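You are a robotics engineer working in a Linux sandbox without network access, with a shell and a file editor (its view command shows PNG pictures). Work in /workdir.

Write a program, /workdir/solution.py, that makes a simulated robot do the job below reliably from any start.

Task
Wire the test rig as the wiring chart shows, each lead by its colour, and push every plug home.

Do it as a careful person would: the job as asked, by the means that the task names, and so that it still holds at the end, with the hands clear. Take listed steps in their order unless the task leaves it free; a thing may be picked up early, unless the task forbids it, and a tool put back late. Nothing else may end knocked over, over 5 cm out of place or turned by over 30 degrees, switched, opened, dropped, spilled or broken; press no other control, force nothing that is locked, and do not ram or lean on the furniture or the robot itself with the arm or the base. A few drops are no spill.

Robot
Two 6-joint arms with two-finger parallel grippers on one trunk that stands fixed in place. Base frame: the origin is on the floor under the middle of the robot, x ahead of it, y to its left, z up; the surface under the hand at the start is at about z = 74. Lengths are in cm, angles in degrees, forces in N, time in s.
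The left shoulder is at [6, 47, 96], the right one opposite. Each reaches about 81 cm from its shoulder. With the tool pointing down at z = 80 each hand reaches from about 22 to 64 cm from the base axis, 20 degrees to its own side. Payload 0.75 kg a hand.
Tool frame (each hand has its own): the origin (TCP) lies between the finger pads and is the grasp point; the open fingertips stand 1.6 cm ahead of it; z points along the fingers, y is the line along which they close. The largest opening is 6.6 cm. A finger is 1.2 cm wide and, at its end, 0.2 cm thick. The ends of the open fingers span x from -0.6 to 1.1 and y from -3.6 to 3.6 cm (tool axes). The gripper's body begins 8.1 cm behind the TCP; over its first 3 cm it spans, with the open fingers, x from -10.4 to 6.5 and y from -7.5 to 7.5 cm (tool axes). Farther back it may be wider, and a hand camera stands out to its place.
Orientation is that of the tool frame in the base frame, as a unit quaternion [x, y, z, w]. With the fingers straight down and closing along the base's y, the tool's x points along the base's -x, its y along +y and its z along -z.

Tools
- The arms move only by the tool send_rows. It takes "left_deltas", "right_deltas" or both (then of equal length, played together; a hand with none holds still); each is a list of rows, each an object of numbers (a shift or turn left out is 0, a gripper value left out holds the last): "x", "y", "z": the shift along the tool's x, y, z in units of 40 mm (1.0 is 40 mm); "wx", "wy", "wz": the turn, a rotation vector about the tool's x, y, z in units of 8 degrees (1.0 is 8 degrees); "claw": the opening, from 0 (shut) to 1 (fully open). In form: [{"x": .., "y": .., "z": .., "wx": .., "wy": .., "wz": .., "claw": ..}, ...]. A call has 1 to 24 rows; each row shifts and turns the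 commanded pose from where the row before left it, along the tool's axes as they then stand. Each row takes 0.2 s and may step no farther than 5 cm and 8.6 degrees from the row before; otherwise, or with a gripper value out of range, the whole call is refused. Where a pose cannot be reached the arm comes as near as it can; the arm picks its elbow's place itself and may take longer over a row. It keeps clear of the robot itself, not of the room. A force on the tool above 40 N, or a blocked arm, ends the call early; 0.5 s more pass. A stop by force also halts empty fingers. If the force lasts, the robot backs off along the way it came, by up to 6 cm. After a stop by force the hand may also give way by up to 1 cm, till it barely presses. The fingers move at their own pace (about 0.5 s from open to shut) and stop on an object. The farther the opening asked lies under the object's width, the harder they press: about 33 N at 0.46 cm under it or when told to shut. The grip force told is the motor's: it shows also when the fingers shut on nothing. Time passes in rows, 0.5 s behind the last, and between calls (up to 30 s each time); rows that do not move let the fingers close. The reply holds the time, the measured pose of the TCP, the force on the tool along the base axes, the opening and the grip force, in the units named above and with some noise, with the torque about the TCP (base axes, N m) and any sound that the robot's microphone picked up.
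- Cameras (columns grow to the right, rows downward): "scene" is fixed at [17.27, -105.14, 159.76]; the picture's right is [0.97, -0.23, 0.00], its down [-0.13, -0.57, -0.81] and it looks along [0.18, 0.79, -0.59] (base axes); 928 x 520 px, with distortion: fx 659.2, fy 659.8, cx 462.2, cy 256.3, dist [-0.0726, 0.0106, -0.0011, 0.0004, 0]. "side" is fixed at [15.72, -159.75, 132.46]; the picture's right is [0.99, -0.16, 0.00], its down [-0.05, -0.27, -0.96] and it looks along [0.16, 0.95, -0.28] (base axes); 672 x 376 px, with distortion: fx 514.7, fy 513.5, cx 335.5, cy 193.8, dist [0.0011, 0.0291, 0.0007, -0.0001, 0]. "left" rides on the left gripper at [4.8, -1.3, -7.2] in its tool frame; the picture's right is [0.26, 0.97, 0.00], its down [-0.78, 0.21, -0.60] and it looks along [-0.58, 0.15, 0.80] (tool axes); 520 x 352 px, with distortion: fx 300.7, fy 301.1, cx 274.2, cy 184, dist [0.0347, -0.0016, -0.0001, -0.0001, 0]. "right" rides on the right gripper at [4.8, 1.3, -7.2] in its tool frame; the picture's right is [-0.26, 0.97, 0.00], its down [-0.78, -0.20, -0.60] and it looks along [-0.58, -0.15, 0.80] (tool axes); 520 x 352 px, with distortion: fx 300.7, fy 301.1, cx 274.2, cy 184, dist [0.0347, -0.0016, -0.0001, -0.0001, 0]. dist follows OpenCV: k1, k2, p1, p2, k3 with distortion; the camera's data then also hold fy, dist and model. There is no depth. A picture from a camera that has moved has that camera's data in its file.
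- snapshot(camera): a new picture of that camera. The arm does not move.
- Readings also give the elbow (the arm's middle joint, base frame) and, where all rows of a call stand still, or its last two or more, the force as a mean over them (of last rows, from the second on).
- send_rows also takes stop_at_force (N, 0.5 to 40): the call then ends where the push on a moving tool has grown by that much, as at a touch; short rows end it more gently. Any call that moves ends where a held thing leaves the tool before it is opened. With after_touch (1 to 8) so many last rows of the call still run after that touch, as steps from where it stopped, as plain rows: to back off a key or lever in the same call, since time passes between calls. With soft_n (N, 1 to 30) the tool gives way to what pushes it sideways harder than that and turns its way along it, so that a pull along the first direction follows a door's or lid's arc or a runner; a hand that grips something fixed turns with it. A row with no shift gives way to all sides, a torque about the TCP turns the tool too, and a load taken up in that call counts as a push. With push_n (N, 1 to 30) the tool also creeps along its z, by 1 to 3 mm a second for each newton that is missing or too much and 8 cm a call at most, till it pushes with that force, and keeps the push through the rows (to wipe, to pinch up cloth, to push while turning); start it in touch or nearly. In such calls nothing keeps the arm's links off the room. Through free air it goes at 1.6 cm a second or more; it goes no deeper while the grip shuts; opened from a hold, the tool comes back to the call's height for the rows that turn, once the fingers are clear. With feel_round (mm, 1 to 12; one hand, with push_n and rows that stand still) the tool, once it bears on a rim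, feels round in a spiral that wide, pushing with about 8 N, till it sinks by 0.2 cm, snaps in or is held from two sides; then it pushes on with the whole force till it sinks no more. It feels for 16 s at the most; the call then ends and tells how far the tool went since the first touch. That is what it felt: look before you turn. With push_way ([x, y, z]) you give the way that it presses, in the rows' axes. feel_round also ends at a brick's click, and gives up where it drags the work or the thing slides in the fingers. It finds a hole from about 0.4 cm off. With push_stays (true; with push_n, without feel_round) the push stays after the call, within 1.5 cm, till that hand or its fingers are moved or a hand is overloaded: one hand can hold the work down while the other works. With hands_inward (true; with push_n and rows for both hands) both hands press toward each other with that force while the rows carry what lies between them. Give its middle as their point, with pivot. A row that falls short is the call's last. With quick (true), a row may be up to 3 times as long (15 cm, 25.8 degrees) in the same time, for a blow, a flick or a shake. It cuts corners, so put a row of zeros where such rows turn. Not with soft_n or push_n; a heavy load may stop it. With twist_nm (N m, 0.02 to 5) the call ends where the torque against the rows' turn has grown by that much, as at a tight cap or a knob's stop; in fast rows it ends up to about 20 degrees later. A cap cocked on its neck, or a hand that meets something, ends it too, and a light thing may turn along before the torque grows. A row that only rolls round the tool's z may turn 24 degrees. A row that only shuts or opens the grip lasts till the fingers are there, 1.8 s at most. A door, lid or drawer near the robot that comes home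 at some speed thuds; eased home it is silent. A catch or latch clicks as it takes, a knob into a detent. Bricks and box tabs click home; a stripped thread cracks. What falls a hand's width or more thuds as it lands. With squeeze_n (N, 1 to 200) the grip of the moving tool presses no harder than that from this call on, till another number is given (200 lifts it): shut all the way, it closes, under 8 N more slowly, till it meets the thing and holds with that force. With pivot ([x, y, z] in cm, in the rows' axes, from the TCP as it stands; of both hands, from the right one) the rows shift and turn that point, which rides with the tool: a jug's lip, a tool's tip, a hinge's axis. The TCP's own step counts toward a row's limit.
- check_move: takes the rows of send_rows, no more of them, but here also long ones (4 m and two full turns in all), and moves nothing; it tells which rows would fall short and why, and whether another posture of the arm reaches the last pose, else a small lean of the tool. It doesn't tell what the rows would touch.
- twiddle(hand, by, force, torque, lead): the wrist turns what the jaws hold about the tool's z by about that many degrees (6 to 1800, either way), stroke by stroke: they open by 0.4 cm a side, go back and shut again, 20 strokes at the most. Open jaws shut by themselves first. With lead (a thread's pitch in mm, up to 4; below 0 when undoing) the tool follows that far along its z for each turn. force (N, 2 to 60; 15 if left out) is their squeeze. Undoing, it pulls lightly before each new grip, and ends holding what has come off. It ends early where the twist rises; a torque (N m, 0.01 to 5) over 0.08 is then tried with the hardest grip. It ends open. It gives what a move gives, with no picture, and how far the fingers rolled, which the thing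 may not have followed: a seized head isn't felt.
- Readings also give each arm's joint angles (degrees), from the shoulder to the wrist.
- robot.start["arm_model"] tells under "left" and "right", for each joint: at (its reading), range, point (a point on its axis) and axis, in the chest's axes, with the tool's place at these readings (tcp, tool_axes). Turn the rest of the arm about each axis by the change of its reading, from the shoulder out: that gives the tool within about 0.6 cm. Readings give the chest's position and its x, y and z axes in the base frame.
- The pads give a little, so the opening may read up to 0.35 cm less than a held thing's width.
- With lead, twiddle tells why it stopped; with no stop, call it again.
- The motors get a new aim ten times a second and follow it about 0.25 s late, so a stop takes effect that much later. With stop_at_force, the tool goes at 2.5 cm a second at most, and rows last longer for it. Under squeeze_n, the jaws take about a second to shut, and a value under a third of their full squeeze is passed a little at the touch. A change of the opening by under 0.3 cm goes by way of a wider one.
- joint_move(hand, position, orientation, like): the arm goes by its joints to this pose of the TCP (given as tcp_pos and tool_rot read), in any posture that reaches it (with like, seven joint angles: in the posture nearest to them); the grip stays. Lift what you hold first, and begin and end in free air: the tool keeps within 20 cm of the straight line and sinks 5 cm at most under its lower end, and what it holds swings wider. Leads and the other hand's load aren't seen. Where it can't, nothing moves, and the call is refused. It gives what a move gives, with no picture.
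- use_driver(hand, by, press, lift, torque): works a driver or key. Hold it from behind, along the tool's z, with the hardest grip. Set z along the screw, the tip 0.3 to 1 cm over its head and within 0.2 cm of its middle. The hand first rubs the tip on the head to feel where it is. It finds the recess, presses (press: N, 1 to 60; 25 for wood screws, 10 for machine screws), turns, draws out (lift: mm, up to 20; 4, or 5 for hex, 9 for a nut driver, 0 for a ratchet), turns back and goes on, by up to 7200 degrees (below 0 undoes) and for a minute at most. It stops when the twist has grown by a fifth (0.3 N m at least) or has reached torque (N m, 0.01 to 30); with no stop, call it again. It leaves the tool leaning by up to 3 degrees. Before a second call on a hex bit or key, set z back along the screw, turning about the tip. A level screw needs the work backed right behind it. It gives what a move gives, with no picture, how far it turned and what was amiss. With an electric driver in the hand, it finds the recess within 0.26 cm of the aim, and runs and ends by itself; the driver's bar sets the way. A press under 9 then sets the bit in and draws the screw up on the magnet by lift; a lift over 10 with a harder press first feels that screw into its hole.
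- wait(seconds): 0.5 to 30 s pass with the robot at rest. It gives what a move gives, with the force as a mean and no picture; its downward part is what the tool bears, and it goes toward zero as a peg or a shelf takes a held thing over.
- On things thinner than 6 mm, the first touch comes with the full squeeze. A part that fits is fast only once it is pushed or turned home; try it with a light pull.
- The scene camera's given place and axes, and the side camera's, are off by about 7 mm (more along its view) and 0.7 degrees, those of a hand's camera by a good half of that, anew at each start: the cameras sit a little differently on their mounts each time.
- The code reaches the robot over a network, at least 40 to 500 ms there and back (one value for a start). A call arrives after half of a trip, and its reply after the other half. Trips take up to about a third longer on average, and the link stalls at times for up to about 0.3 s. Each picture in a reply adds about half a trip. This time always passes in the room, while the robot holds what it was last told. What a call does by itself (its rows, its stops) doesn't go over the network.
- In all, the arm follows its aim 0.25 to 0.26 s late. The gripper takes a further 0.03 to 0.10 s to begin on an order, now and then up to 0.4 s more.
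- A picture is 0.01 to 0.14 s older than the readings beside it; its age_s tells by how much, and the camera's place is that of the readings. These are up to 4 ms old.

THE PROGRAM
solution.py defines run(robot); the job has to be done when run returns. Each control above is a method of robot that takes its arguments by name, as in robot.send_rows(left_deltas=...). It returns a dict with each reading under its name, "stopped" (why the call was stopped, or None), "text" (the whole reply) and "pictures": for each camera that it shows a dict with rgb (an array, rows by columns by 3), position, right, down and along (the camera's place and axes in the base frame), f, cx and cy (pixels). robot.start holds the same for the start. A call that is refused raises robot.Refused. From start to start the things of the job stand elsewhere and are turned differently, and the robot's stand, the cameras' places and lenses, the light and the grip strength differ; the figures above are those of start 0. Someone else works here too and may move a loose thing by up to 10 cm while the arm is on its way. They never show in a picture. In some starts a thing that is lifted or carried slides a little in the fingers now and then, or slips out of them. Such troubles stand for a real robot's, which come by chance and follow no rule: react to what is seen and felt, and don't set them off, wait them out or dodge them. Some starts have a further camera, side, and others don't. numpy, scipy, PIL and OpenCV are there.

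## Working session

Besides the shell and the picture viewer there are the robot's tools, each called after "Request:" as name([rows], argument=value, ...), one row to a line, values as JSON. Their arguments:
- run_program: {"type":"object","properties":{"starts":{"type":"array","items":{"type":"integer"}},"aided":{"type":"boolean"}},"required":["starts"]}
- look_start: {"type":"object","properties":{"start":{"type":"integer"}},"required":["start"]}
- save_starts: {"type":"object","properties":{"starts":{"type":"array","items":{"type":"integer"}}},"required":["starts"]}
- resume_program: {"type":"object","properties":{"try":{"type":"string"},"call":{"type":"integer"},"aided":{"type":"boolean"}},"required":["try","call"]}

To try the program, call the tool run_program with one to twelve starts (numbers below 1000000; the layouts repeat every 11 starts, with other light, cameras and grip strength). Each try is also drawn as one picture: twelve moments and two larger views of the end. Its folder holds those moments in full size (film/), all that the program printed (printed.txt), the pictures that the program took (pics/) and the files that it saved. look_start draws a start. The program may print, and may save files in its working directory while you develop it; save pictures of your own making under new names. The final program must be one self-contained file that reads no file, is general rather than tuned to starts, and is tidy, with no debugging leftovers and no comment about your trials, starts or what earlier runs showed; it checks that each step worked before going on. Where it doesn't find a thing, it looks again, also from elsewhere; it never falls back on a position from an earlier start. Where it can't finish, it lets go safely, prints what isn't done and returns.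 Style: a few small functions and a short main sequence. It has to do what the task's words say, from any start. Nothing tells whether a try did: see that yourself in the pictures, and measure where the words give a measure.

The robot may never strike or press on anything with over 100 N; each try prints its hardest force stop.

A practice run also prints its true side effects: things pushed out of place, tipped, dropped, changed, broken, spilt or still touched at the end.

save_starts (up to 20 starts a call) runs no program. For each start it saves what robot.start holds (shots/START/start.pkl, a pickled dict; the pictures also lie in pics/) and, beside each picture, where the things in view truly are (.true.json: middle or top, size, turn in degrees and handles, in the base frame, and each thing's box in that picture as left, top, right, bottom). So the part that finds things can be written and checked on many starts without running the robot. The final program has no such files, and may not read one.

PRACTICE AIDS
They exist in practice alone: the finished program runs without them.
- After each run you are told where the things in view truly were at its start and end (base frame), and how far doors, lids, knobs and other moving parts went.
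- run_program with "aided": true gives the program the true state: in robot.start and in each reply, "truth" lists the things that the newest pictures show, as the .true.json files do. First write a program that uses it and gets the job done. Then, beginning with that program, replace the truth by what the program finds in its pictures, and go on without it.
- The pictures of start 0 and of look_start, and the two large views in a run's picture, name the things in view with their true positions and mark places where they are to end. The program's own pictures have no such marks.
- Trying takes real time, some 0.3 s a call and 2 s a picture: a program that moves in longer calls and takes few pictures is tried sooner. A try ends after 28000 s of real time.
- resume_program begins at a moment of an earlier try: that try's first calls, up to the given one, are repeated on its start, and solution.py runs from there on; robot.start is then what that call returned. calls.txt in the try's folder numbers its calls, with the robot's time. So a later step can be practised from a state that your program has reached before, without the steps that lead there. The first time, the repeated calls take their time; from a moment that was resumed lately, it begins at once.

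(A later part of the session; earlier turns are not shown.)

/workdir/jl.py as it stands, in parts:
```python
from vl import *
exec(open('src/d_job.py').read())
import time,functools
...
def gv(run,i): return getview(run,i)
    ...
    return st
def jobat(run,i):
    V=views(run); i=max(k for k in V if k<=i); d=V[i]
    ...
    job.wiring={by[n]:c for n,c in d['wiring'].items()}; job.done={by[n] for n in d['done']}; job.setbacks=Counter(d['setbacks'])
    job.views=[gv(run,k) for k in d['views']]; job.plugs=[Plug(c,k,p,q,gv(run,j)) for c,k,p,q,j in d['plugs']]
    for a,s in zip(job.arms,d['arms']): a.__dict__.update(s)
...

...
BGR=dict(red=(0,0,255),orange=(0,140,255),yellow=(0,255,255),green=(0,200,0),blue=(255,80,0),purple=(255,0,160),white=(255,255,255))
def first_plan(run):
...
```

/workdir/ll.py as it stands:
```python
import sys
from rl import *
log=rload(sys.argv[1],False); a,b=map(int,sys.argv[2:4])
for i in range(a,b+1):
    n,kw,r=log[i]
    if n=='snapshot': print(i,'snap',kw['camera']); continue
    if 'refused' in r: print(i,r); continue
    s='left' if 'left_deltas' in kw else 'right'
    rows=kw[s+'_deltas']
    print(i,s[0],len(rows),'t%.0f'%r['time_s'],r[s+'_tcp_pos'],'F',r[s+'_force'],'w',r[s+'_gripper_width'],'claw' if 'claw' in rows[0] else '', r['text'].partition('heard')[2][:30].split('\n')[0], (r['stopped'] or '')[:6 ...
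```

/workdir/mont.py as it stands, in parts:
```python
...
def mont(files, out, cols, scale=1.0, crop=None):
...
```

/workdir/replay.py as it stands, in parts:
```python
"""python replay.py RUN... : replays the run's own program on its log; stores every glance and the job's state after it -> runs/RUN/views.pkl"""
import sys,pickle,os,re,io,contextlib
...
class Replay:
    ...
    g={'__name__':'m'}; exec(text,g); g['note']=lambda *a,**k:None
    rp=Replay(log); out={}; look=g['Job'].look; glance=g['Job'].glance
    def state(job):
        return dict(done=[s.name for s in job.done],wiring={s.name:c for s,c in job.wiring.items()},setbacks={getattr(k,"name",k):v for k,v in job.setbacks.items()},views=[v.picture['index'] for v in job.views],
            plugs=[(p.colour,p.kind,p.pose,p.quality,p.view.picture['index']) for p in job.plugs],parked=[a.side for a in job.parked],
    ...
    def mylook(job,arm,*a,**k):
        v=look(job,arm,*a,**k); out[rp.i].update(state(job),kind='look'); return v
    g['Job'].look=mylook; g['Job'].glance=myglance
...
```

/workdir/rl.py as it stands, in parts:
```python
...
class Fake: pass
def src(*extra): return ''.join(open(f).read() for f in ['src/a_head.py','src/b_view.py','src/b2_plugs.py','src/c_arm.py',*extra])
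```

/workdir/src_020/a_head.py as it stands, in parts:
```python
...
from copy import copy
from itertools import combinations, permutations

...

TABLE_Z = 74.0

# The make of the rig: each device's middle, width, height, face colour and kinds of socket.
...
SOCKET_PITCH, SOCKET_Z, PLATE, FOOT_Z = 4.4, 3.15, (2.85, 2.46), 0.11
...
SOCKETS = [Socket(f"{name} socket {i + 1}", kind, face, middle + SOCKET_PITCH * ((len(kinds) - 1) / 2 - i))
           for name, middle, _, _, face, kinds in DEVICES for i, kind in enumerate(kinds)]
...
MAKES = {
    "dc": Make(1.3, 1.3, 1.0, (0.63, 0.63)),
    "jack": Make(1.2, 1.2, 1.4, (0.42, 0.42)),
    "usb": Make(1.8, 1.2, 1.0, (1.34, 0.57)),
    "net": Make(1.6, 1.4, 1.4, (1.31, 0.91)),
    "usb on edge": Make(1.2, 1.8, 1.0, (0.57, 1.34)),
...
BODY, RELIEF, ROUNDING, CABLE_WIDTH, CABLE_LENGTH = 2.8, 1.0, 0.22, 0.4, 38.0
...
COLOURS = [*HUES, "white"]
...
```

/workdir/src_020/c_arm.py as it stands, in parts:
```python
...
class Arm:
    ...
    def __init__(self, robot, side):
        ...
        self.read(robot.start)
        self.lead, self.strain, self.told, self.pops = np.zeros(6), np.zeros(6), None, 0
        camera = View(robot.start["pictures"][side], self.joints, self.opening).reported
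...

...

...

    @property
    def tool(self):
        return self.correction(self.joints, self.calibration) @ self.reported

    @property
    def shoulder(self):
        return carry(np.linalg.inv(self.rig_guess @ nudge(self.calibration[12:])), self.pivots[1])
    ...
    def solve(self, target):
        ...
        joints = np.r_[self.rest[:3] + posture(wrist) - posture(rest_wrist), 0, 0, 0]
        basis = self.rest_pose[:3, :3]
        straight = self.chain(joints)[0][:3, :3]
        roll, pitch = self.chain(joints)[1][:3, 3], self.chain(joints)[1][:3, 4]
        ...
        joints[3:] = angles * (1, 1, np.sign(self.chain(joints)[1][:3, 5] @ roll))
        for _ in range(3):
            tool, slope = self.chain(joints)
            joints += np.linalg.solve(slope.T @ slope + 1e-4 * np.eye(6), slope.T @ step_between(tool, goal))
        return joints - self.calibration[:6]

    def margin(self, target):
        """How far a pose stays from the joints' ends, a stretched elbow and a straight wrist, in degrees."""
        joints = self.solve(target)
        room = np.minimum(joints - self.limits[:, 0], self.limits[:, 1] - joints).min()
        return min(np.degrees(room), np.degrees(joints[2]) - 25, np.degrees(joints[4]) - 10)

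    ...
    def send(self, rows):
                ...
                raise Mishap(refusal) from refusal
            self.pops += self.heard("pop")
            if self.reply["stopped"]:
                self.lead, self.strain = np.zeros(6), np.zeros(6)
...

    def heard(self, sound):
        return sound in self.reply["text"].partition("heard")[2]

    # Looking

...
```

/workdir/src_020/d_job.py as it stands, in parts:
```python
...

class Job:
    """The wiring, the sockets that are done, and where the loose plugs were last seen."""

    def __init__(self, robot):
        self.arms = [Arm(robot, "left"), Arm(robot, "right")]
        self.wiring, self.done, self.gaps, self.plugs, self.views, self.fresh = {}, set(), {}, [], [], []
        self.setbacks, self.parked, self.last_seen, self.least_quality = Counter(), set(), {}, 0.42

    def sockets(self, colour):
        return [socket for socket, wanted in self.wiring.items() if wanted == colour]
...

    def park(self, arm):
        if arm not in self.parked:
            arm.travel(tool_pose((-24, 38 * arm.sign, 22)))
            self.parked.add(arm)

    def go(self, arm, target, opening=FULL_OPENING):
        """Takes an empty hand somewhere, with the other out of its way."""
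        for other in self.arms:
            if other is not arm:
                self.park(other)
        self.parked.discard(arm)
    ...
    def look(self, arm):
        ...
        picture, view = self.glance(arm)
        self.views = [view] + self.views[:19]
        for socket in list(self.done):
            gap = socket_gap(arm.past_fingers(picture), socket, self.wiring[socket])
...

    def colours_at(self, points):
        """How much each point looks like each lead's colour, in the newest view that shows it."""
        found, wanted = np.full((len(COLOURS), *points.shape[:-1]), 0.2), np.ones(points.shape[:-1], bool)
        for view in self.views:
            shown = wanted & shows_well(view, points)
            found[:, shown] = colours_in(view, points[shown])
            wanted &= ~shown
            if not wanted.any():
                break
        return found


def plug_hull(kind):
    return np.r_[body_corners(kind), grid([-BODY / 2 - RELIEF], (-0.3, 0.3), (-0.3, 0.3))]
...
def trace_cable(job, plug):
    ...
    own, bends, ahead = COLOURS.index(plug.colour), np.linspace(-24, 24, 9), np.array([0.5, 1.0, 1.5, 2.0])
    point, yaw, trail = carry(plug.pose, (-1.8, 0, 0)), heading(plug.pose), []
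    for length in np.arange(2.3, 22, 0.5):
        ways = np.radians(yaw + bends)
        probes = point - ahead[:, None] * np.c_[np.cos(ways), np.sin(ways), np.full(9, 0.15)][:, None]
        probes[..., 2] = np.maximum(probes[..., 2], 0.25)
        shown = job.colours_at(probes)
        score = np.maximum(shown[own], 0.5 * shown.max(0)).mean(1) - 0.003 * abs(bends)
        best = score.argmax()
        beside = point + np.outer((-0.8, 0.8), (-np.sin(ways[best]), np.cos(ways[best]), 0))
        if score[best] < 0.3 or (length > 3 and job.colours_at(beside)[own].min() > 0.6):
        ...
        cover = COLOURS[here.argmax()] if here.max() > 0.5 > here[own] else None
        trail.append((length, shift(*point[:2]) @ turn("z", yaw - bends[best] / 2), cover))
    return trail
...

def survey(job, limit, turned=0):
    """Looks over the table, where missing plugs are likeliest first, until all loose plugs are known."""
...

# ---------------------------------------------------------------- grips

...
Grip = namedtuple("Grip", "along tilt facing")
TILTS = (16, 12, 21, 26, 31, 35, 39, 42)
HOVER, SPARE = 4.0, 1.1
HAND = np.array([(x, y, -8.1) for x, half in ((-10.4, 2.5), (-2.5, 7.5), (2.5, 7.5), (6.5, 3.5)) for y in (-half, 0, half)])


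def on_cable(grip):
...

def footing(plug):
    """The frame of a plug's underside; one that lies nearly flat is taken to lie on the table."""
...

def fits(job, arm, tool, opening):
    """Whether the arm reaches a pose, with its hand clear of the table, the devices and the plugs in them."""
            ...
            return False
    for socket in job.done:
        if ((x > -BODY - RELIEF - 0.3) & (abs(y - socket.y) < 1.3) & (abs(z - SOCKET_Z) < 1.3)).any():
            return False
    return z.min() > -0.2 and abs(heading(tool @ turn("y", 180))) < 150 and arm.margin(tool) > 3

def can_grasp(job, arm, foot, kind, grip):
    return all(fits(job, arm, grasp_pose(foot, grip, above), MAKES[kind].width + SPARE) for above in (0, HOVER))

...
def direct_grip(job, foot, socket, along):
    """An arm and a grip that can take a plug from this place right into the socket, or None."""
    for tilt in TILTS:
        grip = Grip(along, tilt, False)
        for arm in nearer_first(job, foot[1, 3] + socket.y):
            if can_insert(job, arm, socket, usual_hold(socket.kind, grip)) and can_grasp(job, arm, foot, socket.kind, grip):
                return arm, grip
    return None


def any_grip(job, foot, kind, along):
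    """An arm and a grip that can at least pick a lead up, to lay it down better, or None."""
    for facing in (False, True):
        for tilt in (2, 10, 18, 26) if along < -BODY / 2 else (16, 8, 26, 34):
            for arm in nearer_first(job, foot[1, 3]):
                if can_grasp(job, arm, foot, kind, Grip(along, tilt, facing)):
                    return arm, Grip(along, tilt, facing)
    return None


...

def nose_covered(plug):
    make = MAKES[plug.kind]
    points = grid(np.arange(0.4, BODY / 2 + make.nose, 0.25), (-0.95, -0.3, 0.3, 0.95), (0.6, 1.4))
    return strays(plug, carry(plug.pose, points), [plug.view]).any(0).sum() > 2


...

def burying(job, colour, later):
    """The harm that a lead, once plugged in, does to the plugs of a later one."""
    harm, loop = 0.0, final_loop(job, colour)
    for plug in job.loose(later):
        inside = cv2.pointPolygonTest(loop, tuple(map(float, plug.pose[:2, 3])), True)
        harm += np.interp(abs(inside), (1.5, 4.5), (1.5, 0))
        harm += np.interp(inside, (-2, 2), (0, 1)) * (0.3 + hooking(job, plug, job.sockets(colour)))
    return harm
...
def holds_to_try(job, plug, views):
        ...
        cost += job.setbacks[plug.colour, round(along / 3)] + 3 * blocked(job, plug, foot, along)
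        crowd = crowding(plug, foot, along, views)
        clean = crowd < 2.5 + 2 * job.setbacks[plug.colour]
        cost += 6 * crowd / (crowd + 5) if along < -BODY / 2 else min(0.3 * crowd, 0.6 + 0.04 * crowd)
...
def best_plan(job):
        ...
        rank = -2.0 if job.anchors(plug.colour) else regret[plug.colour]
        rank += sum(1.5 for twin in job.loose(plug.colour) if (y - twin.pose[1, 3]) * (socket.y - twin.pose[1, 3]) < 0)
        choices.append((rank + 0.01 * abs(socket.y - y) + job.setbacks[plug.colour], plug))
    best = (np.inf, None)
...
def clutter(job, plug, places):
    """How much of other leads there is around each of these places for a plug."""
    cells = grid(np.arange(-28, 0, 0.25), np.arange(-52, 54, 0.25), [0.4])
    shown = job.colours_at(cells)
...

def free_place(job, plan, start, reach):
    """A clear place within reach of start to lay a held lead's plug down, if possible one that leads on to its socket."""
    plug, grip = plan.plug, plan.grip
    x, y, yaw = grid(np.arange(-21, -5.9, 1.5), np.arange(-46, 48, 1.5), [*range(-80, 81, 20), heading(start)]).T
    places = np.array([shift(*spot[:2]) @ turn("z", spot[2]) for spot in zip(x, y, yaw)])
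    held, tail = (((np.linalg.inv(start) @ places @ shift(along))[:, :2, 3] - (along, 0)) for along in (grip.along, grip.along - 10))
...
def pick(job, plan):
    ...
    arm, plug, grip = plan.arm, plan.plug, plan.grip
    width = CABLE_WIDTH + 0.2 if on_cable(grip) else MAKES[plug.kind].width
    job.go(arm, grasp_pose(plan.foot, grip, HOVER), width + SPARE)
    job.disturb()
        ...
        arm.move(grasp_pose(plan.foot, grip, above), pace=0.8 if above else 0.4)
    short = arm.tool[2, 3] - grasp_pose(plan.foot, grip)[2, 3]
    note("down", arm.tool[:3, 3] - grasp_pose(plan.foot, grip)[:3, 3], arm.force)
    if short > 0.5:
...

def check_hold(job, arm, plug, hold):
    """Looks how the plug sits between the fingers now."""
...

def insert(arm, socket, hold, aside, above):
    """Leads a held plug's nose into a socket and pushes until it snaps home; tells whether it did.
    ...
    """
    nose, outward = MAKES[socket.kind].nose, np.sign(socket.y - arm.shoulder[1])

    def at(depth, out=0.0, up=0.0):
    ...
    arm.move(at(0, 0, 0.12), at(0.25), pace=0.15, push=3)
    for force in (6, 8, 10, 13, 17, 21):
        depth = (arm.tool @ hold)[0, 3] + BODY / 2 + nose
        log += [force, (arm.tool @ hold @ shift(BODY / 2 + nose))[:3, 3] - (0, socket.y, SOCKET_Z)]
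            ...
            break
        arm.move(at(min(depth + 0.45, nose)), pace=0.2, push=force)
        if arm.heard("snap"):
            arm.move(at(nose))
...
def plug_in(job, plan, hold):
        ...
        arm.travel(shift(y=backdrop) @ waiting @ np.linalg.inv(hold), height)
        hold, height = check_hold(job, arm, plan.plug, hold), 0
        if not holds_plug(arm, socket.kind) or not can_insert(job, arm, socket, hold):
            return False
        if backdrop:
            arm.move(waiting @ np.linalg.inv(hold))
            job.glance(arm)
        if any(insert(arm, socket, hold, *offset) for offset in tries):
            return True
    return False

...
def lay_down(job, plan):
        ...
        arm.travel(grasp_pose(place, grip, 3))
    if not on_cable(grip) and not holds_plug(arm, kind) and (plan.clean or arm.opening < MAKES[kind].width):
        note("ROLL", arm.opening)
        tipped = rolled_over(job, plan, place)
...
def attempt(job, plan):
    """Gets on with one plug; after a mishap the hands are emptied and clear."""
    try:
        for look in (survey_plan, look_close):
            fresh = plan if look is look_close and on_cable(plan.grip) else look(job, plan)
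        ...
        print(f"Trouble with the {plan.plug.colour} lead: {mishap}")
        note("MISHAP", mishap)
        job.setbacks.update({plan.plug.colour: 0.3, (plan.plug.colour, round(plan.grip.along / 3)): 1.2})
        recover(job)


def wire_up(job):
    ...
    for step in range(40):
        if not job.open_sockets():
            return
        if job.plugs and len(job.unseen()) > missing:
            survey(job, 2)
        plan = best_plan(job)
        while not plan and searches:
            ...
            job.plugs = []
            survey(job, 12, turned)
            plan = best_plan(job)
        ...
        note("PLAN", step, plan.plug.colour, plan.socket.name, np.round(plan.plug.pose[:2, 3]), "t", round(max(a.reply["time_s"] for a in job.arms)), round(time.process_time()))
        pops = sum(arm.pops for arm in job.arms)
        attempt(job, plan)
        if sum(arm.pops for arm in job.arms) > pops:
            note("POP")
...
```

```bash
cd /workdir && cat > t10.py <<'E'
from jl import *
for run in ('020_start1','020_start10','020_start4'):
    job=jobat(run,first_plan(run)); print(run,[a.shoulder.round(1) for a in job.arms])
    for s in SOCKETS:
        r=[]
        for arm in job.arms:
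            ok=[t for t in range(0,70,2) if can_insert(job,arm,s,usual_hold(s.kind,Grip(-0.4,t,False)))]
            r.append(f'{ok[0]}-{ok[-1]}' if ok else '-')
        print(s.y.__round__(1),r,end='; ')
    print()
job=jobat('020_start1',first_plan('020_start1'))
for x in (-3,-8,-13,-18,-23):
    print(x,end=': ')
    for y in (-45,-35,-25,-15,-5,5,12,20):
        ok=[t for t in range(0,70,2) if can_grasp(job,job.arms[1],shift(x,y),'usb',Grip(-0.4,t,False))]
        print(y,f'{ok[0]}-{ok[-1]}' if ok else '-',end=' | ')
    print()
print(np.degrees(job.arms[0].limits))
E
python t10.py; grep -h " hold " runs/020_start{0,1,2,3,4,5,6,8,9}/notes.txt | tr -d '[]' | awk '{print int($4/3+100.5)*3-300}' | sort -n | uniq -c | awk '{printf("%s:%s ",$2,$1)}'
```

```text
020_start1 [array([-49.9,  45.5,  22.1]), array([-49.9, -48.2,  22.2])]
40.2 ['8-50', '-']; 35.8 ['8-60', '-']; 28.6 ['8-68', '-']; 24.2 ['8-68', '-']; 16.7 ['8-68', '-']; 8.8 ['12-68', '-']; 4.4 ['16-68', '-']; 0.0 ['30-68', '50-56']; -4.4 ['-', '24-68']; -8.8 ['-', '12-68']; -16.7 ['-', '8-68']; -24.2 ['-', '12-68']; -28.6 ['-', '12-68']; -36.3 ['-', '8-56']; 
020_start10 [array([-49. ,  45.6,  22.1]), array([-49.5, -48.8,  21.9])]
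40.2 ['8-56', '-']; 35.8 ['8-66', '-']; 28.6 ['8-68', '-']; 24.2 ['8-68', '-']; 16.7 ['8-68', '-']; 8.8 ['12-68', '-']; 4.4 ['14-68', '-']; 0.0 ['28-68', '-']; -4.4 ['-', '24-68']; -8.8 ['-', '12-68']; -16.7 ['-', '8-68']; -24.2 ['-', '12-68']; -28.6 ['-', '12-68']; -36.3 ['-', '8-64']; 
020_start4 [array([-44.2,  40.7,  22.2]), array([-44.6, -53.5,  22.3])]
40.2 ['8-22', '-']; 35.8 ['8-44', '-']; 28.6 ['8-56', '-']; 24.2 ['8-64', '-']; 16.7 ['8-68', '-']; 8.8 ['12-68', '-']; 4.4 ['12-68', '-']; 0.0 ['12-68', '-']; -4.4 ['12-68', '28-68']; -8.8 ['30-68', '12-68']; -16.7 ['-', '8-68']; -24.2 ['-', '12-68']; -28.6 ['-', '12-68']; -36.3 ['-', '8-66']; 
-3: -45 0-24 | -35 0-54 | -25 4-60 | -15 0-60 | -5 18-60 | 5 - | 12 - | 20 - | 
-8: -45 0-20 | -35 0-48 | -25 4-60 | -15 0-60 | -5 4-60 | 5 - | 12 - | 20 - | 
-13: -45 0-16 | -35 0-42 | -25 0-58 | -15 0-60 | -5 0-60 | 5 40-46 | 12 - | 20 - | 
-18: -45 0-12 | -35 0-38 | -25 0-52 | -15 0-60 | -5 0-60 | 5 16-60 | 12 - | 20 - | 
-23: -45 0-60 | -35 0-60 | -25 0-48 | -15 0-60 | -5 0-60 | 5 2-60 | 12 - | 20 - | 
[[-175.  175.]
 [-104.   70.]
 [   2.  178.]
 [-175.  175.]
 [-105.  126.]
 [-175.  175.]]
-12:1 -9:9 -6:3 -3:43 0:81 3:9 6:3 9:3 24:1 
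```

```bash
cd /workdir && awk '$1>=586 && $1<=611' runs/020_start1/notes.txt | cut -c1-400; python ll.py 020_start1 594 608 | cut -c1-220; grep -h " IN " runs/020_start*/notes.txt | awk '{n=0; for(i=1;i<=NF;i++) if ($i ~ /^(6|8|10|13|17|21)$/) n=$i; print n}' | sort -n | uniq -c
```

```text
586 reg 8 0.90 61 0.69 [ 0.24 -0.09  0.61]
586 depth 0.81 [-1.16  2.02 -2.03  0.23  0.16 -0.  ]
586 DO right (-0.40 16 False) True True 1.40 green [-17.48 -19.37   0.7 ] 80.22 2.01
590 down [0.02 0.18 0.09] [-5.1 -4.3  2.5]
591 grip 1.50 1.60 [-4.5 -2.3  1.8]
593 reg 1 1.10 17 0.59 [0.03 0.04 0.04]
593 reg 8 1.10 18 0.67 [-0.03  0.09 -0.06]
593 held 0.55
593 hold [-0.29  5.66  1.47] [-0.01 -0.08  0.12] 1.50
604 MISS (0 0) [ 0.08 -0.18 -0.13] 6 [ 0.56 -0.09  0.07] 8 [ 1.05  0.02 -0.03] 10 [ 1.16  0.06 -0.04] 13 [ 1.24  0.05 -0.07] 17 [ 1.28  0.07 -0.08] 21 [ 1.37  0.07 -0.06]
605 MISHAP stopped in row 5 (right hand): the force on the tool passed its limit at 40 N (the readings are from after the stop); the commanded pose is now the measured one
609 regret gr0.0
609 PLAN 33 green CONTROLLER socket 5 [-0. -9.] t 820 82
611 regret gr0.0
611 DO right (-4.80 2 False) True False 2.69 green [-0.51 -8.49  0.7 ] 1.41 -0.04
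594 r 3 t806 [50.26, -8.08, 78.46] F [-1.5, -0.9, 2.9] w 1.5   
595 r 2 t807 [51.5, -8.21, 78.65] F [-8.7, -9.3, 0.7] w 1.5   
596 r 1 t808 [51.57, -8.3, 78.37] F [-6.0, -5.9, 1.8] w 1.5   
597 r 1 t808 [52.12, -8.69, 78.07] F [-8.8, -8.7, 1.3] w 1.5   
598 r 4 t810 [52.84, -8.58, 78.11] F [-11.2, -9.3, 1.4] w 1.5   
599 r 4 t811 [53.33, -8.42, 78.05] F [-17.7, -11.4, 3.7] w 1.49   
600 r 2 t812 [53.43, -8.31, 78.08] F [-24.9, -14.3, 6.1] w 1.49   
601 r 1 t813 [53.51, -8.32, 78.05] F [-14.4, -4.1, 4.2] w 1.49   
602 r 1 t814 [53.56, -8.31, 78.04] F [-18.9, -7.1, 2.9] w 1.49   
603 r 1 t814 [53.65, -8.32, 78.05] F [-22.8, -8.6, 1.2] w 1.49   
604 r 1 t815 [53.88, -8.34, 77.97] F [-14.4, 1.6, -1.5] w 1.49   
605 r 6 t816 [53.55, -8.78, 78.15] F [-9.0, -8.3, -1.2] w 1.53  : snap stopped in row 5 (right hand): the force on the tool passed 
606 r 1 t818 [53.7, -8.88, 78.16] F [-7.8, -7.3, 0.3] w 2.89 claw  
607 r 3 t819 [52.53, -8.83, 79.9] F [10.3, 8.6, -4.7] w 2.89   
608 r 3 t820 [50.55, -8.87, 82.65] F [9.4, 8.6, -3.5] w 6.56 claw  
      6 6
     60 8
     70 10
     27 13
     10 17
      6 21
```

```bash
cd /workdir && cat > ed1.py <<'E'
import re
def sub(f,a,b):
    t=open(f).read(); assert t.count(a)==1,(f,a,t.count(a)); open(f,'w').write(t.replace(a,b))
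E
cat > p1.py <<'E'
from ed1 import sub
C='src/c_arm.py'; D='src/d_job.py'
sub(C,"self.lead, self.strain, self.told, self.pops = np.zeros(6), np.zeros(6), None, 0","self.lead, self.strain, self.told, self.sounds = np.zeros(6), np.zeros(6), None, Counter()")
sub(C,'''            self.pops += self.heard("pop")
''','''            self.sounds.update(sound for sound in ("snap", "pop") if sound in self.reply["text"].partition("heard")[2])
''')
sub(C,'''    def heard(self, sound):
        return sound in self.reply["text"].partition("heard")[2]
''','''    def unwind(self, target):
        """Swings a wrist that has flipped over back to its usual posture, at a pose in free air."""
        joints = self.solve(target)
        goal = self.chain(joints)[0]
        try:
            self.read(self.robot.joint_move(hand=self.side, position=goal[:3, 3].tolist(),
                                            orientation=Rotation.from_matrix(goal[:3, :3]).as_quat().tolist(),
                                            like=np.insert(np.degrees(joints), 2, 0).tolist()))
        except self.robot.Refused as refusal:
            raise Mishap(refusal) from refusal
''')
sub(C,'''"""How far a pose stays from the joints' ends, a stretched elbow and a straight wrist, in degrees."""''','''"""How far a pose stays from the joints' ends, a stretched elbow and a wrist that may flip, in degrees."""''')
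sub(C,"return min(np.degrees(room), np.degrees(joints[2]) - 25, np.degrees(joints[4]) - 10)","elbow, forearm, wrist = np.degrees(joints[2:5])\n        return min(np.degrees(room), elbow - 25, 80 - abs(forearm), wrist - 10)")
sub(C,"        basis = self.rest_pose[:3, :3]\n","")

# the table's map
sub(D,'''class Job:
    """The wiring, the sockets that are done, and where the loose plugs were last seen."""
''','''CELL = 0.125
CELLS = grid(np.arange(-30, 0, CELL), np.arange(-56, 60, CELL), [0.35]).reshape(round(30 / CELL), -1, 3)


class Job:
    """The wiring, the sockets that are done, and where the loose plugs and the cables were last seen."""
''')
sub(D,'''        self.wiring, self.done, self.gaps, self.plugs, self.views, self.fresh = {}, set(), {}, [], [], []
''','''        self.wiring, self.done, self.gaps, self.plugs, self.fresh = {}, set(), {}, [], []
        self.table = np.full((len(COLOURS), *CELLS.shape[:2]), 0.2, np.float32)
''')
sub(D,'''        self.views = [view] + self.views[:19]
''','''        shown = shows_well(view, CELLS)
        self.table[:, shown] = colours_in(view, CELLS[shown])
''')
t=open(D).read()
a=t.index('    def colours_at(self, points):'); b=t.index('def plug_hull')
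t=t[:a]+'''    def colours_at(self, points):
        """How much each point of the table looked like each lead's colour when it was last seen."""
        return np.array([on_map(layer, points) for layer in self.table])


def on_map(layer, points):
    return sample(layer, (points[..., :2] - CELLS[0, 0, :2])[..., ::-1] / CELL)


'''+t[b:]
open(D,'w').write(t)
sub(D,'''    point, yaw, trail = carry(plug.pose, (-1.8, 0, 0)), heading(plug.pose), []''','''    point, yaw, trail = carry(plug.pose, (-1.8, 0, 0))[:2], heading(plug.pose), []''')
sub(D,'''        probes = point - ahead[:, None] * np.c_[np.cos(ways), np.sin(ways), np.full(9, 0.15)][:, None]
        probes[..., 2] = np.maximum(probes[..., 2], 0.25)
''','''        probes = point - ahead[:, None] * np.c_[np.cos(ways), np.sin(ways)][:, None]
''')
sub(D,"(-np.sin(ways[best]), np.cos(ways[best]), 0))","(-np.sin(ways[best]), np.cos(ways[best])))")
sub(D,"shift(*point[:2]) @ turn(\"z\", yaw - bends[best] / 2)","shift(*point) @ turn(\"z\", yaw - bends[best] / 2)")
t=open(D).read()
a=t.index('    cells = grid(np.arange(-28, 0, 0.25)'); b=t.index('def free_place')
t=t[:a]+'''    shown, itself = job.table.copy(), [plug.pose @ shift(along) for along in np.arange(-2, 2.6, 0.5)]
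    for frame in itself + [frame for _, frame, _ in trace_cable(job, plug)]:
        shown[COLOURS.index(plug.colour), np.linalg.norm(CELLS[..., :2] - frame[:2, 3], axis=2) < 1.0] = 0
    around = np.r_[grid(np.arange(-2.5, 3.1, 0.5), np.arange(-2.25, 2.3, 0.5), [0]), grid(np.arange(-6, -2.9, 0.5), (-0.5, 0.5), [0])]
    return on_map(cv2.blur(shown.max(0), (3, 3)), around @ places[:, :3, :3].transpose(0, 2, 1) + places[:, None, :3, 3]).mean(1)


'''+t[b:]
open(D,'w').write(t)
sub(D,'''    def park(self, arm):
        if arm not in self.parked:
            arm.travel(tool_pose((-24, 38 * arm.sign, 22)))
            self.parked.add(arm)
''','''    def park(self, arm):
        if arm not in self.parked:
            berth = tool_pose((-24, 38 * arm.sign, 22))
            arm.travel(berth)
            if arm.flipped:
                arm.unwind(berth)
            self.parked.add(arm)
''')
sub(D,"            if other is not arm:\n","            if other is not arm or arm.flipped:\n")
sub(C,'''    @property
    def shoulder(self):''','''    @property
    def flipped(self):
        return self.joints[4] < 0 or abs(self.joints[3]) > np.radians(110)

    @property
    def shoulder(self):''')
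sub(D,'''    def sockets(self, colour):''','''    def heard(self, sound):
        return sum(arm.sounds[sound] for arm in self.arms)

    def sockets(self, colour):''')

# surveys
t=open(D).read()
a=t.index('def survey(job, limit'); b=t.index('# ---------------------------------------------------------------- grips')
t=t[:a]+'''def posts(job):
    """The places from which the hands look over the table."""
    return [(arm, x, y * arm.sign) for arm in job.arms[::-1] for x, ys in ((-24, (8, 24, 40)), (-14, (40, 24, 8))) for y in ys]


def survey(job, places, turned=0):
    for arm, x, y in places:
        job.go(arm, tool_pose((x, y, 17), turned - 10 * arm.sign, 0))
        job.look(arm)
    note("survey", " ".join("%s(%.0f,%.0f,%d)" % (p.colour[:2], *p.pose[:2, 3], heading(p.pose)) + "?" * int(p.quality < 0.6) for p in job.plugs), "missing", len(job.unseen()))


def search(job):
    """Has a quick look for plugs that have gone missing, where they are likeliest."""
    likely = [job.last_seen.get(job.wiring[socket], seated(socket, 5)) for socket in job.unseen()]
    for post in sorted(posts(job), key=lambda post: min(distance(shift(post[1] + 5, post[2]), place) for place in likely)
                       + 12 * (post[0] in job.parked))[:2]:
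        if job.unseen():
            survey(job, [post])


'''+t[b:]
open(D,'w').write(t)
sub(D,"            survey(job, 2)\n","            search(job)\n")
sub(D,"survey(job, 12, turned)","survey(job, posts(job), turned)")
sub(D,'''        pops = sum(arm.pops for arm in job.arms)
        attempt(job, plan)
        if sum(arm.pops for arm in job.arms) > pops:''','''        pops = job.heard("pop")
        attempt(job, plan)
        if job.heard("pop") > pops:''')
sub(D,"        if not job.open_sockets():\n            return\n        if job.plugs","        if not job.open_sockets() or max(arm.reply[\"time_s\"] for arm in job.arms) > TIME_LIMIT:\n            return\n        if job.plugs")
sub('src/a_head.py',"TABLE_Z = 74.0\n","TABLE_Z, TIME_LIMIT = 74.0, 1600\n")

# keep-out
sub(D,'''    for socket in job.done:
        if ((x > -BODY - RELIEF - 0.3) & (abs(y - socket.y) < 1.3) & (abs(z - SOCKET_Z) < 1.3)).any():
            return False
''','''    for socket in job.done:
        if abs(socket.y - tool[1, 3]) < 8 and within_fingers(tool, opening, UNDER_PLUG + (0, socket.y, 0)):
            return False
''')
sub(D,'''def fits(job, arm, tool, opening):''','''def within_fingers(tool, opening, points):
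    """Whether any of these points lies in a finger or between the two."""
    x, y, z = carry(np.linalg.inv(tool), points).T
    front, back = finger_corners(opening, 1, TIP_Z - z)
    return ((z < TIP_Z) & (x > front[0] - 0.2) & (x < back[0] + 0.2) & (abs(y) < back[1] + 0.2)).any()


def overhung(sockets, points):
    """How likely these points are to lie under the plugs of these sockets, or under the start of their cables."""
    x, y = points[:, :2].T
    under = [abs(y - socket.y) < np.interp(x, (-8, -4), (2.0, 0.9)) for socket in sockets]
    return np.mean(np.any(under, axis=0) * np.interp(x, (-10, -5), (0, 1)))


def fits(job, arm, tool, opening):''')
sub(D,'''HOVER, SPARE = 4.0, 1.1
''','''HOVER, SPARE = 4.0, 1.1
UNDER_PLUG = np.concatenate([grid(along, (-half, 0, half), np.arange(0.3, 3.9, 0.5))
                             for along, half in ((np.arange(-BODY, 0, 0.5), 0.8), ((-3.3, -3.8), 0.35))])
''')
sub(D,'''    for tilt in TILTS:
        grip = Grip(along, tilt, False)
        for arm in nearer_first(job, foot[1, 3] + socket.y):
            if can_insert(job, arm, socket, usual_hold(socket.kind, grip)) and can_grasp(job, arm, foot, socket.kind, grip):
                return arm, grip
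    return None
''','''    for droop, tilt, arm in product((8, 0), TILTS, nearer_first(job, foot[1, 3] + socket.y)):
        grip = Grip(along, tilt, False)
        if (all(can_insert(job, arm, socket, usual_hold(socket.kind, grip) @ turn("y", -pitch)) for pitch in {droop, 0})
                and can_grasp(job, arm, foot, socket.kind, grip)):
            return arm, grip
    return None
''')
sub(D,"TILTS = (16, 12, 21, 26, 31, 35, 39, 42)","TILTS = (21, 17, 26, 12, 31, 35, 39, 42)")
sub('src/a_head.py',"combinations, permutations","combinations, permutations, product")
sub(D,'''    for facing in (False, True):
        for tilt in (2, 10, 18, 26) if along < -BODY / 2 else (16, 8, 26, 34):
            for arm in nearer_first(job, foot[1, 3]):
                if can_grasp(job, arm, foot, kind, Grip(along, tilt, facing)):
                    return arm, Grip(along, tilt, facing)
    return None
''','''    tilts = (2, 10, 18, 26) if along < -BODY / 2 else (16, 8, 26, 34)
    for facing, tilt, arm in product((False, True), tilts, nearer_first(job, foot[1, 3])):
        if can_grasp(job, arm, foot, kind, Grip(along, tilt, facing)):
            return arm, Grip(along, tilt, facing)
    return None
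''')
sub(D,'''    return all(fits(job, arm, grasp_pose(foot, grip, above), MAKES[kind].width + SPARE) for above in (0, HOVER))''','''    return all(fits(job, arm, grasp_pose(foot, grip, above), thickness(kind, grip.along) + SPARE) for above in (0, HOVER))''')
sub(D,'''def footing(plug):''','''def thickness(kind, along):
    return CABLE_WIDTH + 0.2 if along < -BODY / 2 else MAKES[kind].width


def footing(plug):''')
sub(D,"    width = CABLE_WIDTH + 0.2 if on_cable(grip) else MAKES[plug.kind].width\n","    width = thickness(plug.kind, grip.along)\n")
sub(D,'''def nose_covered(plug):
    make = MAKES[plug.kind]
    points = grid(np.arange(0.4, BODY / 2 + make.nose, 0.25), (-0.95, -0.3, 0.3, 0.95), (0.6, 1.4))
    return strays(plug, carry(plug.pose, points), [plug.view]).any(0).sum() > 2
''','''def nose_covered(job, plug):
    points = carry(plug.pose, grid(np.arange(0.4, BODY / 2 + MAKES[plug.kind].nose, 0.25), (-0.95, -0.3, 0.3, 0.95), (0.6, 1.4)))
    return strays(plug, points, [plug.view]).any(0).sum() > 2 or overhung(job.done, points) > 0.1
''')
sub(D,"nose_covered(plug):\n        back","nose_covered(job, plug):\n        back")
sub(D,'''        crowd = crowding(plug, foot, along, views)
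''','''        cage = grid(along + np.array([-1.2, -0.3, 0.6]), np.array([-0.5, 0, 0.5]) * (thickness(plug.kind, along) + SPARE), [0])
        risk = overhung(job.done, carry(foot, cage))
        cost += 6 * risk
        crowd = crowding(plug, foot, along, views)
''')

# order
sub(D,'''        harm += np.interp(abs(inside), (1.5, 4.5), (1.5, 0))
''','''        harm += np.interp(abs(inside), (1.5, 4.5), (1.5, 0)) + shadowing(plug, job.sockets(colour))
''')
sub(D,'''def burying(job, colour, later):
    """The harm that a lead, once plugged in, does to the plugs of a later one."""
    harm, loop = 0.0, final_loop(job, colour)
''','''def shadowing(plug, sockets):
    """The harm in filling these sockets while a loose plug lies close before them."""
    x, y = plug.pose[:2, 3]
    return np.interp(x, (-13, -7), (0, 1.5)) * max(np.interp(abs(y - socket.y), (2, 4.5), (1, 0)) for socket in sockets)


def lies_over(job, upper, lower):
    """Whether one lead's cable shows in the gaps of another's."""
    over, under = (np.uint8(job.table[COLOURS.index(colour)] > 0.55) for colour in (upper, lower))
    gaps = cv2.morphologyEx(under, cv2.MORPH_CLOSE, cv2.getStructuringElement(cv2.MORPH_ELLIPSE, (15, 15))) - under
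    return (gaps & over).sum() * CELL ** 2 > 0.1


def burying(job, colour, later):
    """The harm that a lead does to a later one, by dragging it along and by coming to lie on its plugs."""
    way = max(abs(socket_for(job, plug).y - plug.pose[1, 3]) for plug in job.loose(colour))
    harm, loop = lies_over(job, later, colour) * (0.5 + 0.05 * way), final_loop(job, colour)
''')
sub(D,'''        rank += sum(1.5 for twin in job.loose(plug.colour) if (y - twin.pose[1, 3]) * (socket.y - twin.pose[1, 3]) < 0)
''','''        rank += sum(1.5 * ((y - twin.pose[1, 3]) * (socket.y - twin.pose[1, 3]) < 0) + shadowing(twin, [socket])
                    for twin in job.loose(plug.colour) if twin is not plug)
''')

# handling
sub(D,'''    x, y, yaw = grid(np.arange(-21, -5.9, 1.5), np.arange(-46, 48, 1.5), [*range(-80, 81, 20), heading(start)]).T
''','''    yaws = [yaw for yaw in range(-60, 61, 20) if abs(yaw - heading(start)) < 100]
    yaws += [heading(start) - np.sign(heading(start)) * turned for turned in (0, 45, 90)]
    x, y, yaw = grid(np.arange(-21, -5.9, 1.5), np.arange(-46, 48, 1.5), yaws).T
''')
sub(D,'''    short = arm.tool[2, 3] - grasp_pose(plan.foot, grip)[2, 3]
''','''    for _ in range(3):
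        short = arm.tool[2, 3] - grasp_pose(plan.foot, grip)[2, 3]
        if short < 0.22 or arm.force[2] > 7:
            break
        arm.move(grasp_pose(plan.foot, grip), pace=0.4)
''')
sub(D,"    for force in (6, 8, 10, 13, 17, 21):\n","    snaps = arm.sounds[\"snap\"]\n    for force in (6, 8, 10, 13, 17, 20, 21, 23):\n")
sub(D,'''        arm.move(at(min(depth + 0.45, nose)), pace=0.2, push=force)
        if arm.heard("snap"):''','''        arm.move(at(min(depth + 0.45, nose + 0.15)), pace=0.2, push=force)
        if arm.sounds["snap"] > snaps:''')
sub(D,'''    snaps = arm.sounds["snap"]
''','')
sub(D,'''    nose, outward = MAKES[socket.kind].nose, np.sign(socket.y - arm.shoulder[1])
''','''    nose, outward, snaps = MAKES[socket.kind].nose, np.sign(socket.y - arm.shoulder[1]), arm.sounds["snap"]
''')
sub(D,'''        hold, height = check_hold(job, arm, plan.plug, hold), 0
        if not holds_plug(arm, socket.kind) or not can_insert(job, arm, socket, hold):
            return False
        if backdrop:
            arm.move(waiting @ np.linalg.inv(hold))
            job.glance(arm)
        if any(insert(arm, socket, hold, *offset) for offset in tries):
''','''        hold, height = check_hold(job, arm, plan.plug, hold), 0
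        aim = workable_hold(job, arm, socket, hold)
        if aim is None or not holds_plug(arm, socket.kind):
            return False
        if backdrop:
            arm.move(waiting @ np.linalg.inv(aim))
            job.glance(arm)
        if any(insert(arm, socket, aim, *offset) for offset in tries):
''')
sub(D,'''def insert(arm, socket''','''def workable_hold(job, arm, socket, hold):
    """The hold to aim by: a plug that the hand can't bring level goes in slightly tipped. None if it is too far off."""
    tip = shift(BODY / 2 + MAKES[socket.kind].nose)
    holds = (hold @ tip @ turn("y", pitch) @ np.linalg.inv(tip) for pitch in (0, 3, -3, 6, -6, 9, -9))
    return next((each for each in holds if can_insert(job, arm, socket, each)), None)


def insert(arm, socket''')
sub(D,'''    if not on_cable(grip) and not holds_plug(arm, kind) and (plan.clean or arm.opening < MAKES[kind].width):
''','''    if not on_cable(grip) and on_its_side(arm, kind) and (plan.clean or arm.opening < MAKES[kind].width):
''')
sub(D,'''def check_hold(''','''def on_its_side(arm, kind):
    make = MAKES[kind]
    return make.width != make.height and not holds_plug(arm, kind) and arm.opening > make.height - 0.3


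def check_hold(''')
sub(D,'''    """Gets on with one plug; after a mishap the hands are emptied and clear."""
    try:''','''    """Gets on with one plug; after a mishap the hands are emptied and clear."""
    snaps = job.heard("snap")
    try:''')
sub(D,'''        note("MISHAP", mishap)
''','''        note("MISHAP", mishap)
        if job.heard("snap") > snaps:
            job.done.add(plan.socket)
''')
E
python p1.py && python - <<'E'
from ed1 import sub
sub('jl.py',"job.views=[gv(run,k) for k in d['views']];","job.views=[gv(run,k) for k in d['views']]; paint(job);")
sub('jl.py',"def jobat(","def paint(job):\n    for v in job.views[::-1]:\n        s=shows_well(v,CELLS); job.table[:,s]=colours_in(v,CELLS[s])\ndef jobat(")
sub('replay.py',"views=[v.picture['index'] for v in job.views]","views=looks[::-1][:30]")
sub('replay.py',"rp=Replay(log); out={};","rp=Replay(log); out={}; looks=[];")
sub('replay.py',"v=look(job,arm,*a,**k); out","v=look(job,arm,*a,**k); looks.append(rp.i); out")
E
./mk.sh; cat > t11.py <<'E'
from jl import *
import sys
def note(*a,**k): print(*a)
for s in range(11):
    run=f'020_start{s}'; job=jobat(run,first_plan(run))
    print(s,[(a[:2],b[:2]) for a,b in permutations(COLOURS,2) if lies_over(job,a,b)],end=' ')
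    t=time.time(); p=best_plan(job); print('   ',p.plug.colour,p.socket.y,p.grip,round(time.time()-t,1))
E
python t11.py
```

```text
0 []     red 8.8 Grip(along=-0.4, tilt=17, facing=False) 0.4
1 []     red 8.8 Grip(along=-0.4, tilt=21, facing=False) 0.3
2 []     orange 40.160000000000004 Grip(along=-0.8, tilt=21, facing=False) 0.1
3 []     red 8.8 Grip(along=-0.4, tilt=21, facing=False) 0.2
4 [('pu', 'wh')]     yellow -36.32 Grip(along=-0.4, tilt=21, facing=False) 0.3
5 []     yellow -36.32 Grip(along=-0.4, tilt=21, facing=False) 0.3
6 [('gr', 'ye'), ('pu', 'wh')]     orange 40.160000000000004 Grip(along=-0.4, tilt=21, facing=False) 0.8
7 []     red 8.8 Grip(along=-0.4, tilt=17, facing=False) 0.3
8 [('pu', 'wh')]     orange 40.160000000000004 Grip(along=-0.4, tilt=21, facing=False) 0.3
9 [('or', 're'), ('pu', 'wh'), ('wh', 'ye')]     red 8.8 Grip(along=-0.4, tilt=21, facing=False) 0.2
10 [('bl', 'or'), ('pu', 'bl')]     red 8.8 Grip(along=-0.4, tilt=21, facing=False) 0.2
```

```bash
cd /workdir && cat > t12.py <<'E'
from jl import *
import sys
def tablepic(job):
    im=np.zeros((*CELLS.shape[:2],3))
    for c,l in zip(COLOURS,job.table): im+=l[...,None]*np.array(BGR[c])*(l[...,None]!=np.float32(0.2))
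    return np.clip(im,0,255).astype(np.uint8)[::-1,::-1].copy()
if __name__=='__main__':
  ims=[]
  for s in map(int,sys.argv[1:]):
    run=f'020_start{s}'; job=jobat(run,first_plan(run))
    ims.append(tablepic(job)[:,120:820])
  mont(ims,'v/a.png',1,1.6)
E
python t12.py 3 4 10
```

```text
(no output)
```

View /workdir/v/a.png

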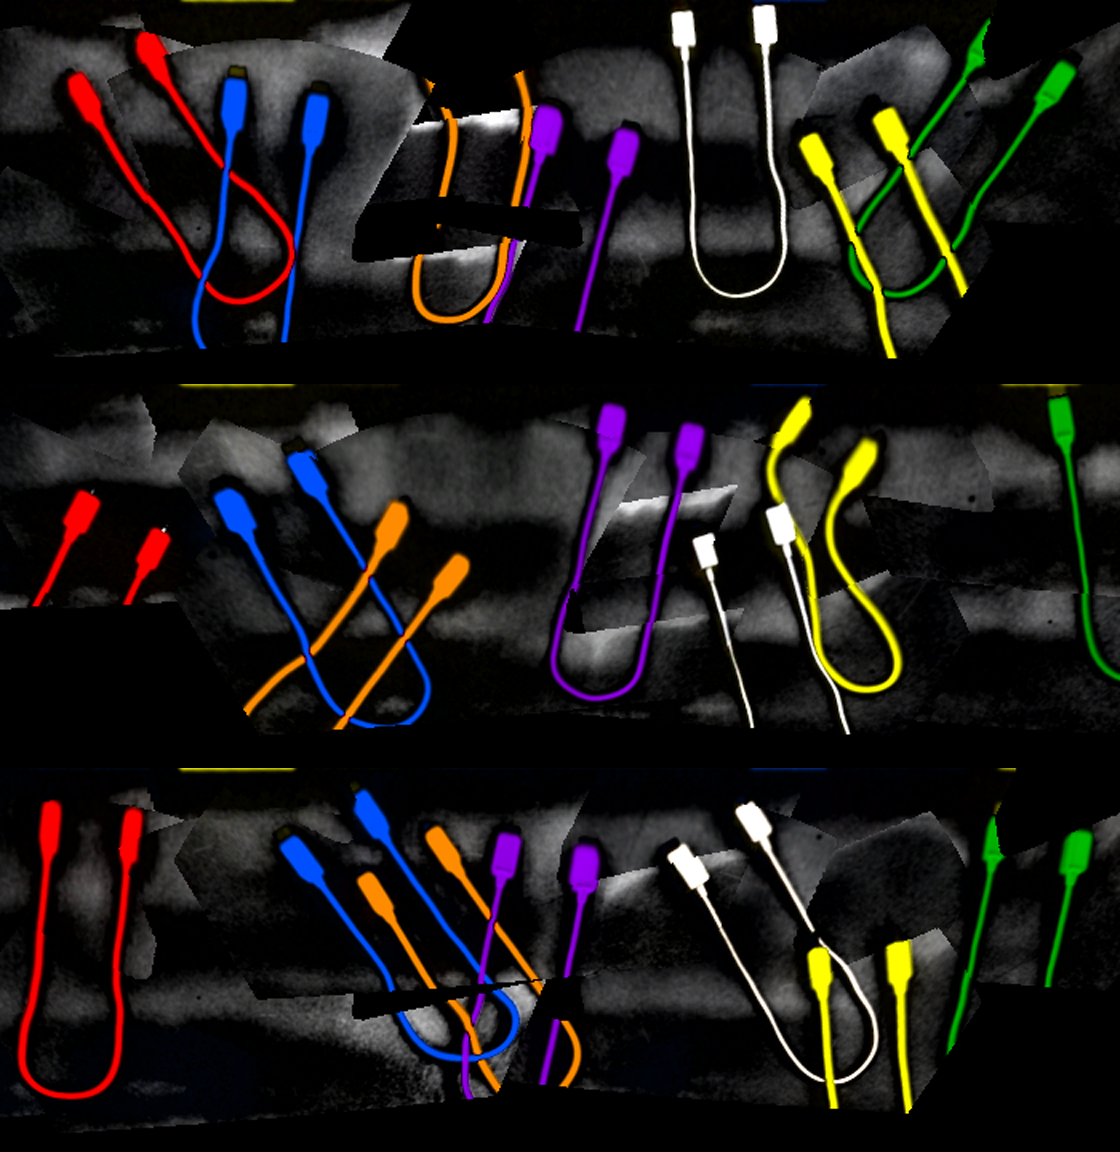

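```bash
cd /workdir && python - <<'E'
from ed1 import sub
t=open('src/d_job.py').read()
a=t.index('def lies_over'); b=t.index('def burying')
t=t[:a]+'''def lies_over(job, upper, lower):
    """Whether one lead shows in a gap of another's cable."""
    over, under = (job.table[COLOURS.index(colour)] for colour in (upper, lower))
    angles = np.linspace(0, np.pi, 12)
    points, ways = CELLS[over > 0.7][:, None, :2], 0.75 * np.c_[np.cos(angles), np.sin(angles)]
    return ((on_map(under, points + ways) > 0.7) & (on_map(under, points - ways) > 0.7)).any(1).sum() > 5


'''+t[b:]
open('src/d_job.py','w').write(t)
E
python t11.py
```

```text
0 []     red 8.8 Grip(along=-0.4, tilt=17, facing=False) 0.5
1 []     red 8.8 Grip(along=-0.4, tilt=21, facing=False) 0.2
2 []     orange 40.160000000000004 Grip(along=-0.8, tilt=21, facing=False) 0.2
3 [('ye', 'gr'), ('bl', 're')]     red 8.8 Grip(along=-0.4, tilt=21, facing=False) 0.2
4 [('or', 'bl'), ('bl', 'or')]     yellow -36.32 Grip(along=-0.4, tilt=21, facing=False) 0.3
5 []     yellow -36.32 Grip(along=-0.4, tilt=21, facing=False) 0.3
6 [('gr', 'ye')]     orange 40.160000000000004 Grip(along=-0.4, tilt=21, facing=False) 0.2
7 [('pu', 'or'), ('wh', 'ye')]     red 8.8 Grip(along=-0.4, tilt=17, facing=False) 0.3
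8 []     orange 40.160000000000004 Grip(along=-0.4, tilt=21, facing=False) 0.3
9 [('wh', 'ye')]     red 8.8 Grip(along=-0.4, tilt=21, facing=False) 0.2
10 [('bl', 'or'), ('pu', 'or'), ('pu', 'bl')]     purple -16.7 Grip(along=-0.4, tilt=26, facing=False) 0.2
```

```bash
cd /workdir && python - <<'E'
from ed1 import sub
sub('src/d_job.py','''    angles = np.linspace(0, np.pi, 12)
    points, ways = CELLS[over > 0.7][:, None, :2], 0.75 * np.c_[np.cos(angles), np.sin(angles)]
    return ((on_map(under, points + ways) > 0.7) & (on_map(under, points - ways) > 0.7)).any(1).sum() > 5
''','''    radii, angles = grid((0.7, 1.0, 1.4), np.linspace(0, np.pi, 24)).T
    points, ways = CELLS[over > 0.6][:, None, :2], (radii * [np.cos(angles), np.sin(angles)]).T
    return ((on_map(under, points + ways) > 0.65) & (on_map(under, points - ways) > 0.65)).any(1).sum() > 5
''')
E
cat > t11.py <<'E'
from jl import *
import sys
for s in range(11):
    run=f'020_start{s}'; job=jobat(run,first_plan(run))
    print(s,[a[:2]+'>'+b[:2] for a,b in permutations(COLOURS,2) if lies_over(job,a,b)],end=' ')
    t=time.time(); p=best_plan(job); print('   ',p.plug.colour,p.socket.y,{c[:2]:round(float(r),1) for c,r in regrets(job).items()})
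E
python t11.py
cat > t13.py <<'E'
from jl import *
import sys
ims=[]
for a in sys.argv[1:]:
    run,i=a.split(':'); run=run if '_' in run else '020_start'+run; job=jobat(run,int(i)); plan=best_plan(job)
    if not plan: print(a,'none'); continue
    p=plan.plug
    txt=f'{a} {p.colour[:2]} {plan.grip.along:.1f} {"clean" if plan.clean else ""} {"direct" if plan.direct else ""} {"back" if nose_covered(job,p) else ""} {plan.cost:.1f}'
    ims.append(draw(p.view,[p],[carry(plan.foot,[(plan.grip.along,y,0.3) for y in (-1,1)])],txt))
mont(ims,'v/a.png',3,.9)
E
python t13.py 2:626 2:315 10:63 6:465 7:70 8:332 8:346 8:544 5:356
```

```text
0 ['or>wh', 'pu>wh']     red 8.8 {'bl': 6.8, 'gr': 5.5, 'or': 4.0, 'pu': 6.1, 're': 0.0, 'wh': 8.0, 'ye': 0.0}
1 ['or>bl']     red 8.8 {'bl': 3.4, 'gr': 4.6, 'or': 1.4, 'pu': 2.4, 're': 0.0, 'wh': 5.9, 'ye': 0.1}
2 ['or>wh', 'pu>wh']     orange 40.160000000000004 {'bl': 3.6, 'gr': 5.3, 'or': 0.0, 'pu': 1.8, 're': 0.4, 'wh': 2.0, 'ye': 1.2}
3 ['or>wh', 'ye>gr', 'bl>re']     red 8.8 {'bl': 0.7, 'gr': 5.3, 'or': 0.6, 'pu': 5.7, 're': 0.0, 'wh': 9.2, 'ye': 3.8}
4 ['or>bl', 'bl>or', 'pu>wh']     yellow -36.32 {'bl': 0.9, 'gr': 7.4, 'or': 5.7, 'pu': 7.0, 're': 0.0, 'wh': 3.1, 'ye': 0.0}
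5 []     yellow -36.32 {'bl': 3.8, 'gr': 6.2, 'or': 0.0, 'pu': 2.3, 're': 2.1, 'wh': 8.7, 'ye': 0.0}
6 ['or>pu', 'gr>ye', 'pu>wh']     orange 40.160000000000004 {'bl': 5.3, 'gr': 7.5, 'or': 0.0, 'pu': 1.2, 're': 1.0, 'wh': 5.5, 'ye': 1.9}
7 ['or>pu', 'ye>wh', 'pu>or', 'wh>ye']     red 8.8 {'bl': 3.0, 'gr': 1.8, 'or': 4.8, 'pu': 4.3, 're': 0.0, 'wh': 3.5, 'ye': 0.7}
8 ['pu>wh']     orange 40.160000000000004 {'bl': 3.4, 'gr': 5.4, 'or': 0.0, 'pu': 2.8, 're': 7.0, 'wh': 5.5, 'ye': 0.0}
9 ['or>pu', 'wh>ye']     red 8.8 {'bl': 2.6, 'gr': 5.0, 'or': 4.9, 'pu': 3.8, 're': 0.0, 'wh': 8.2, 'ye': 0.9}
10 ['or>pu', 'ye>wh', 'bl>or', 'pu>or', 'pu>bl']     purple -16.7 {'bl': 3.5, 'gr': 3.1, 'or': 2.4, 'pu': 0.0, 're': 0.2, 'wh': 3.7, 'ye': 1.8}
```

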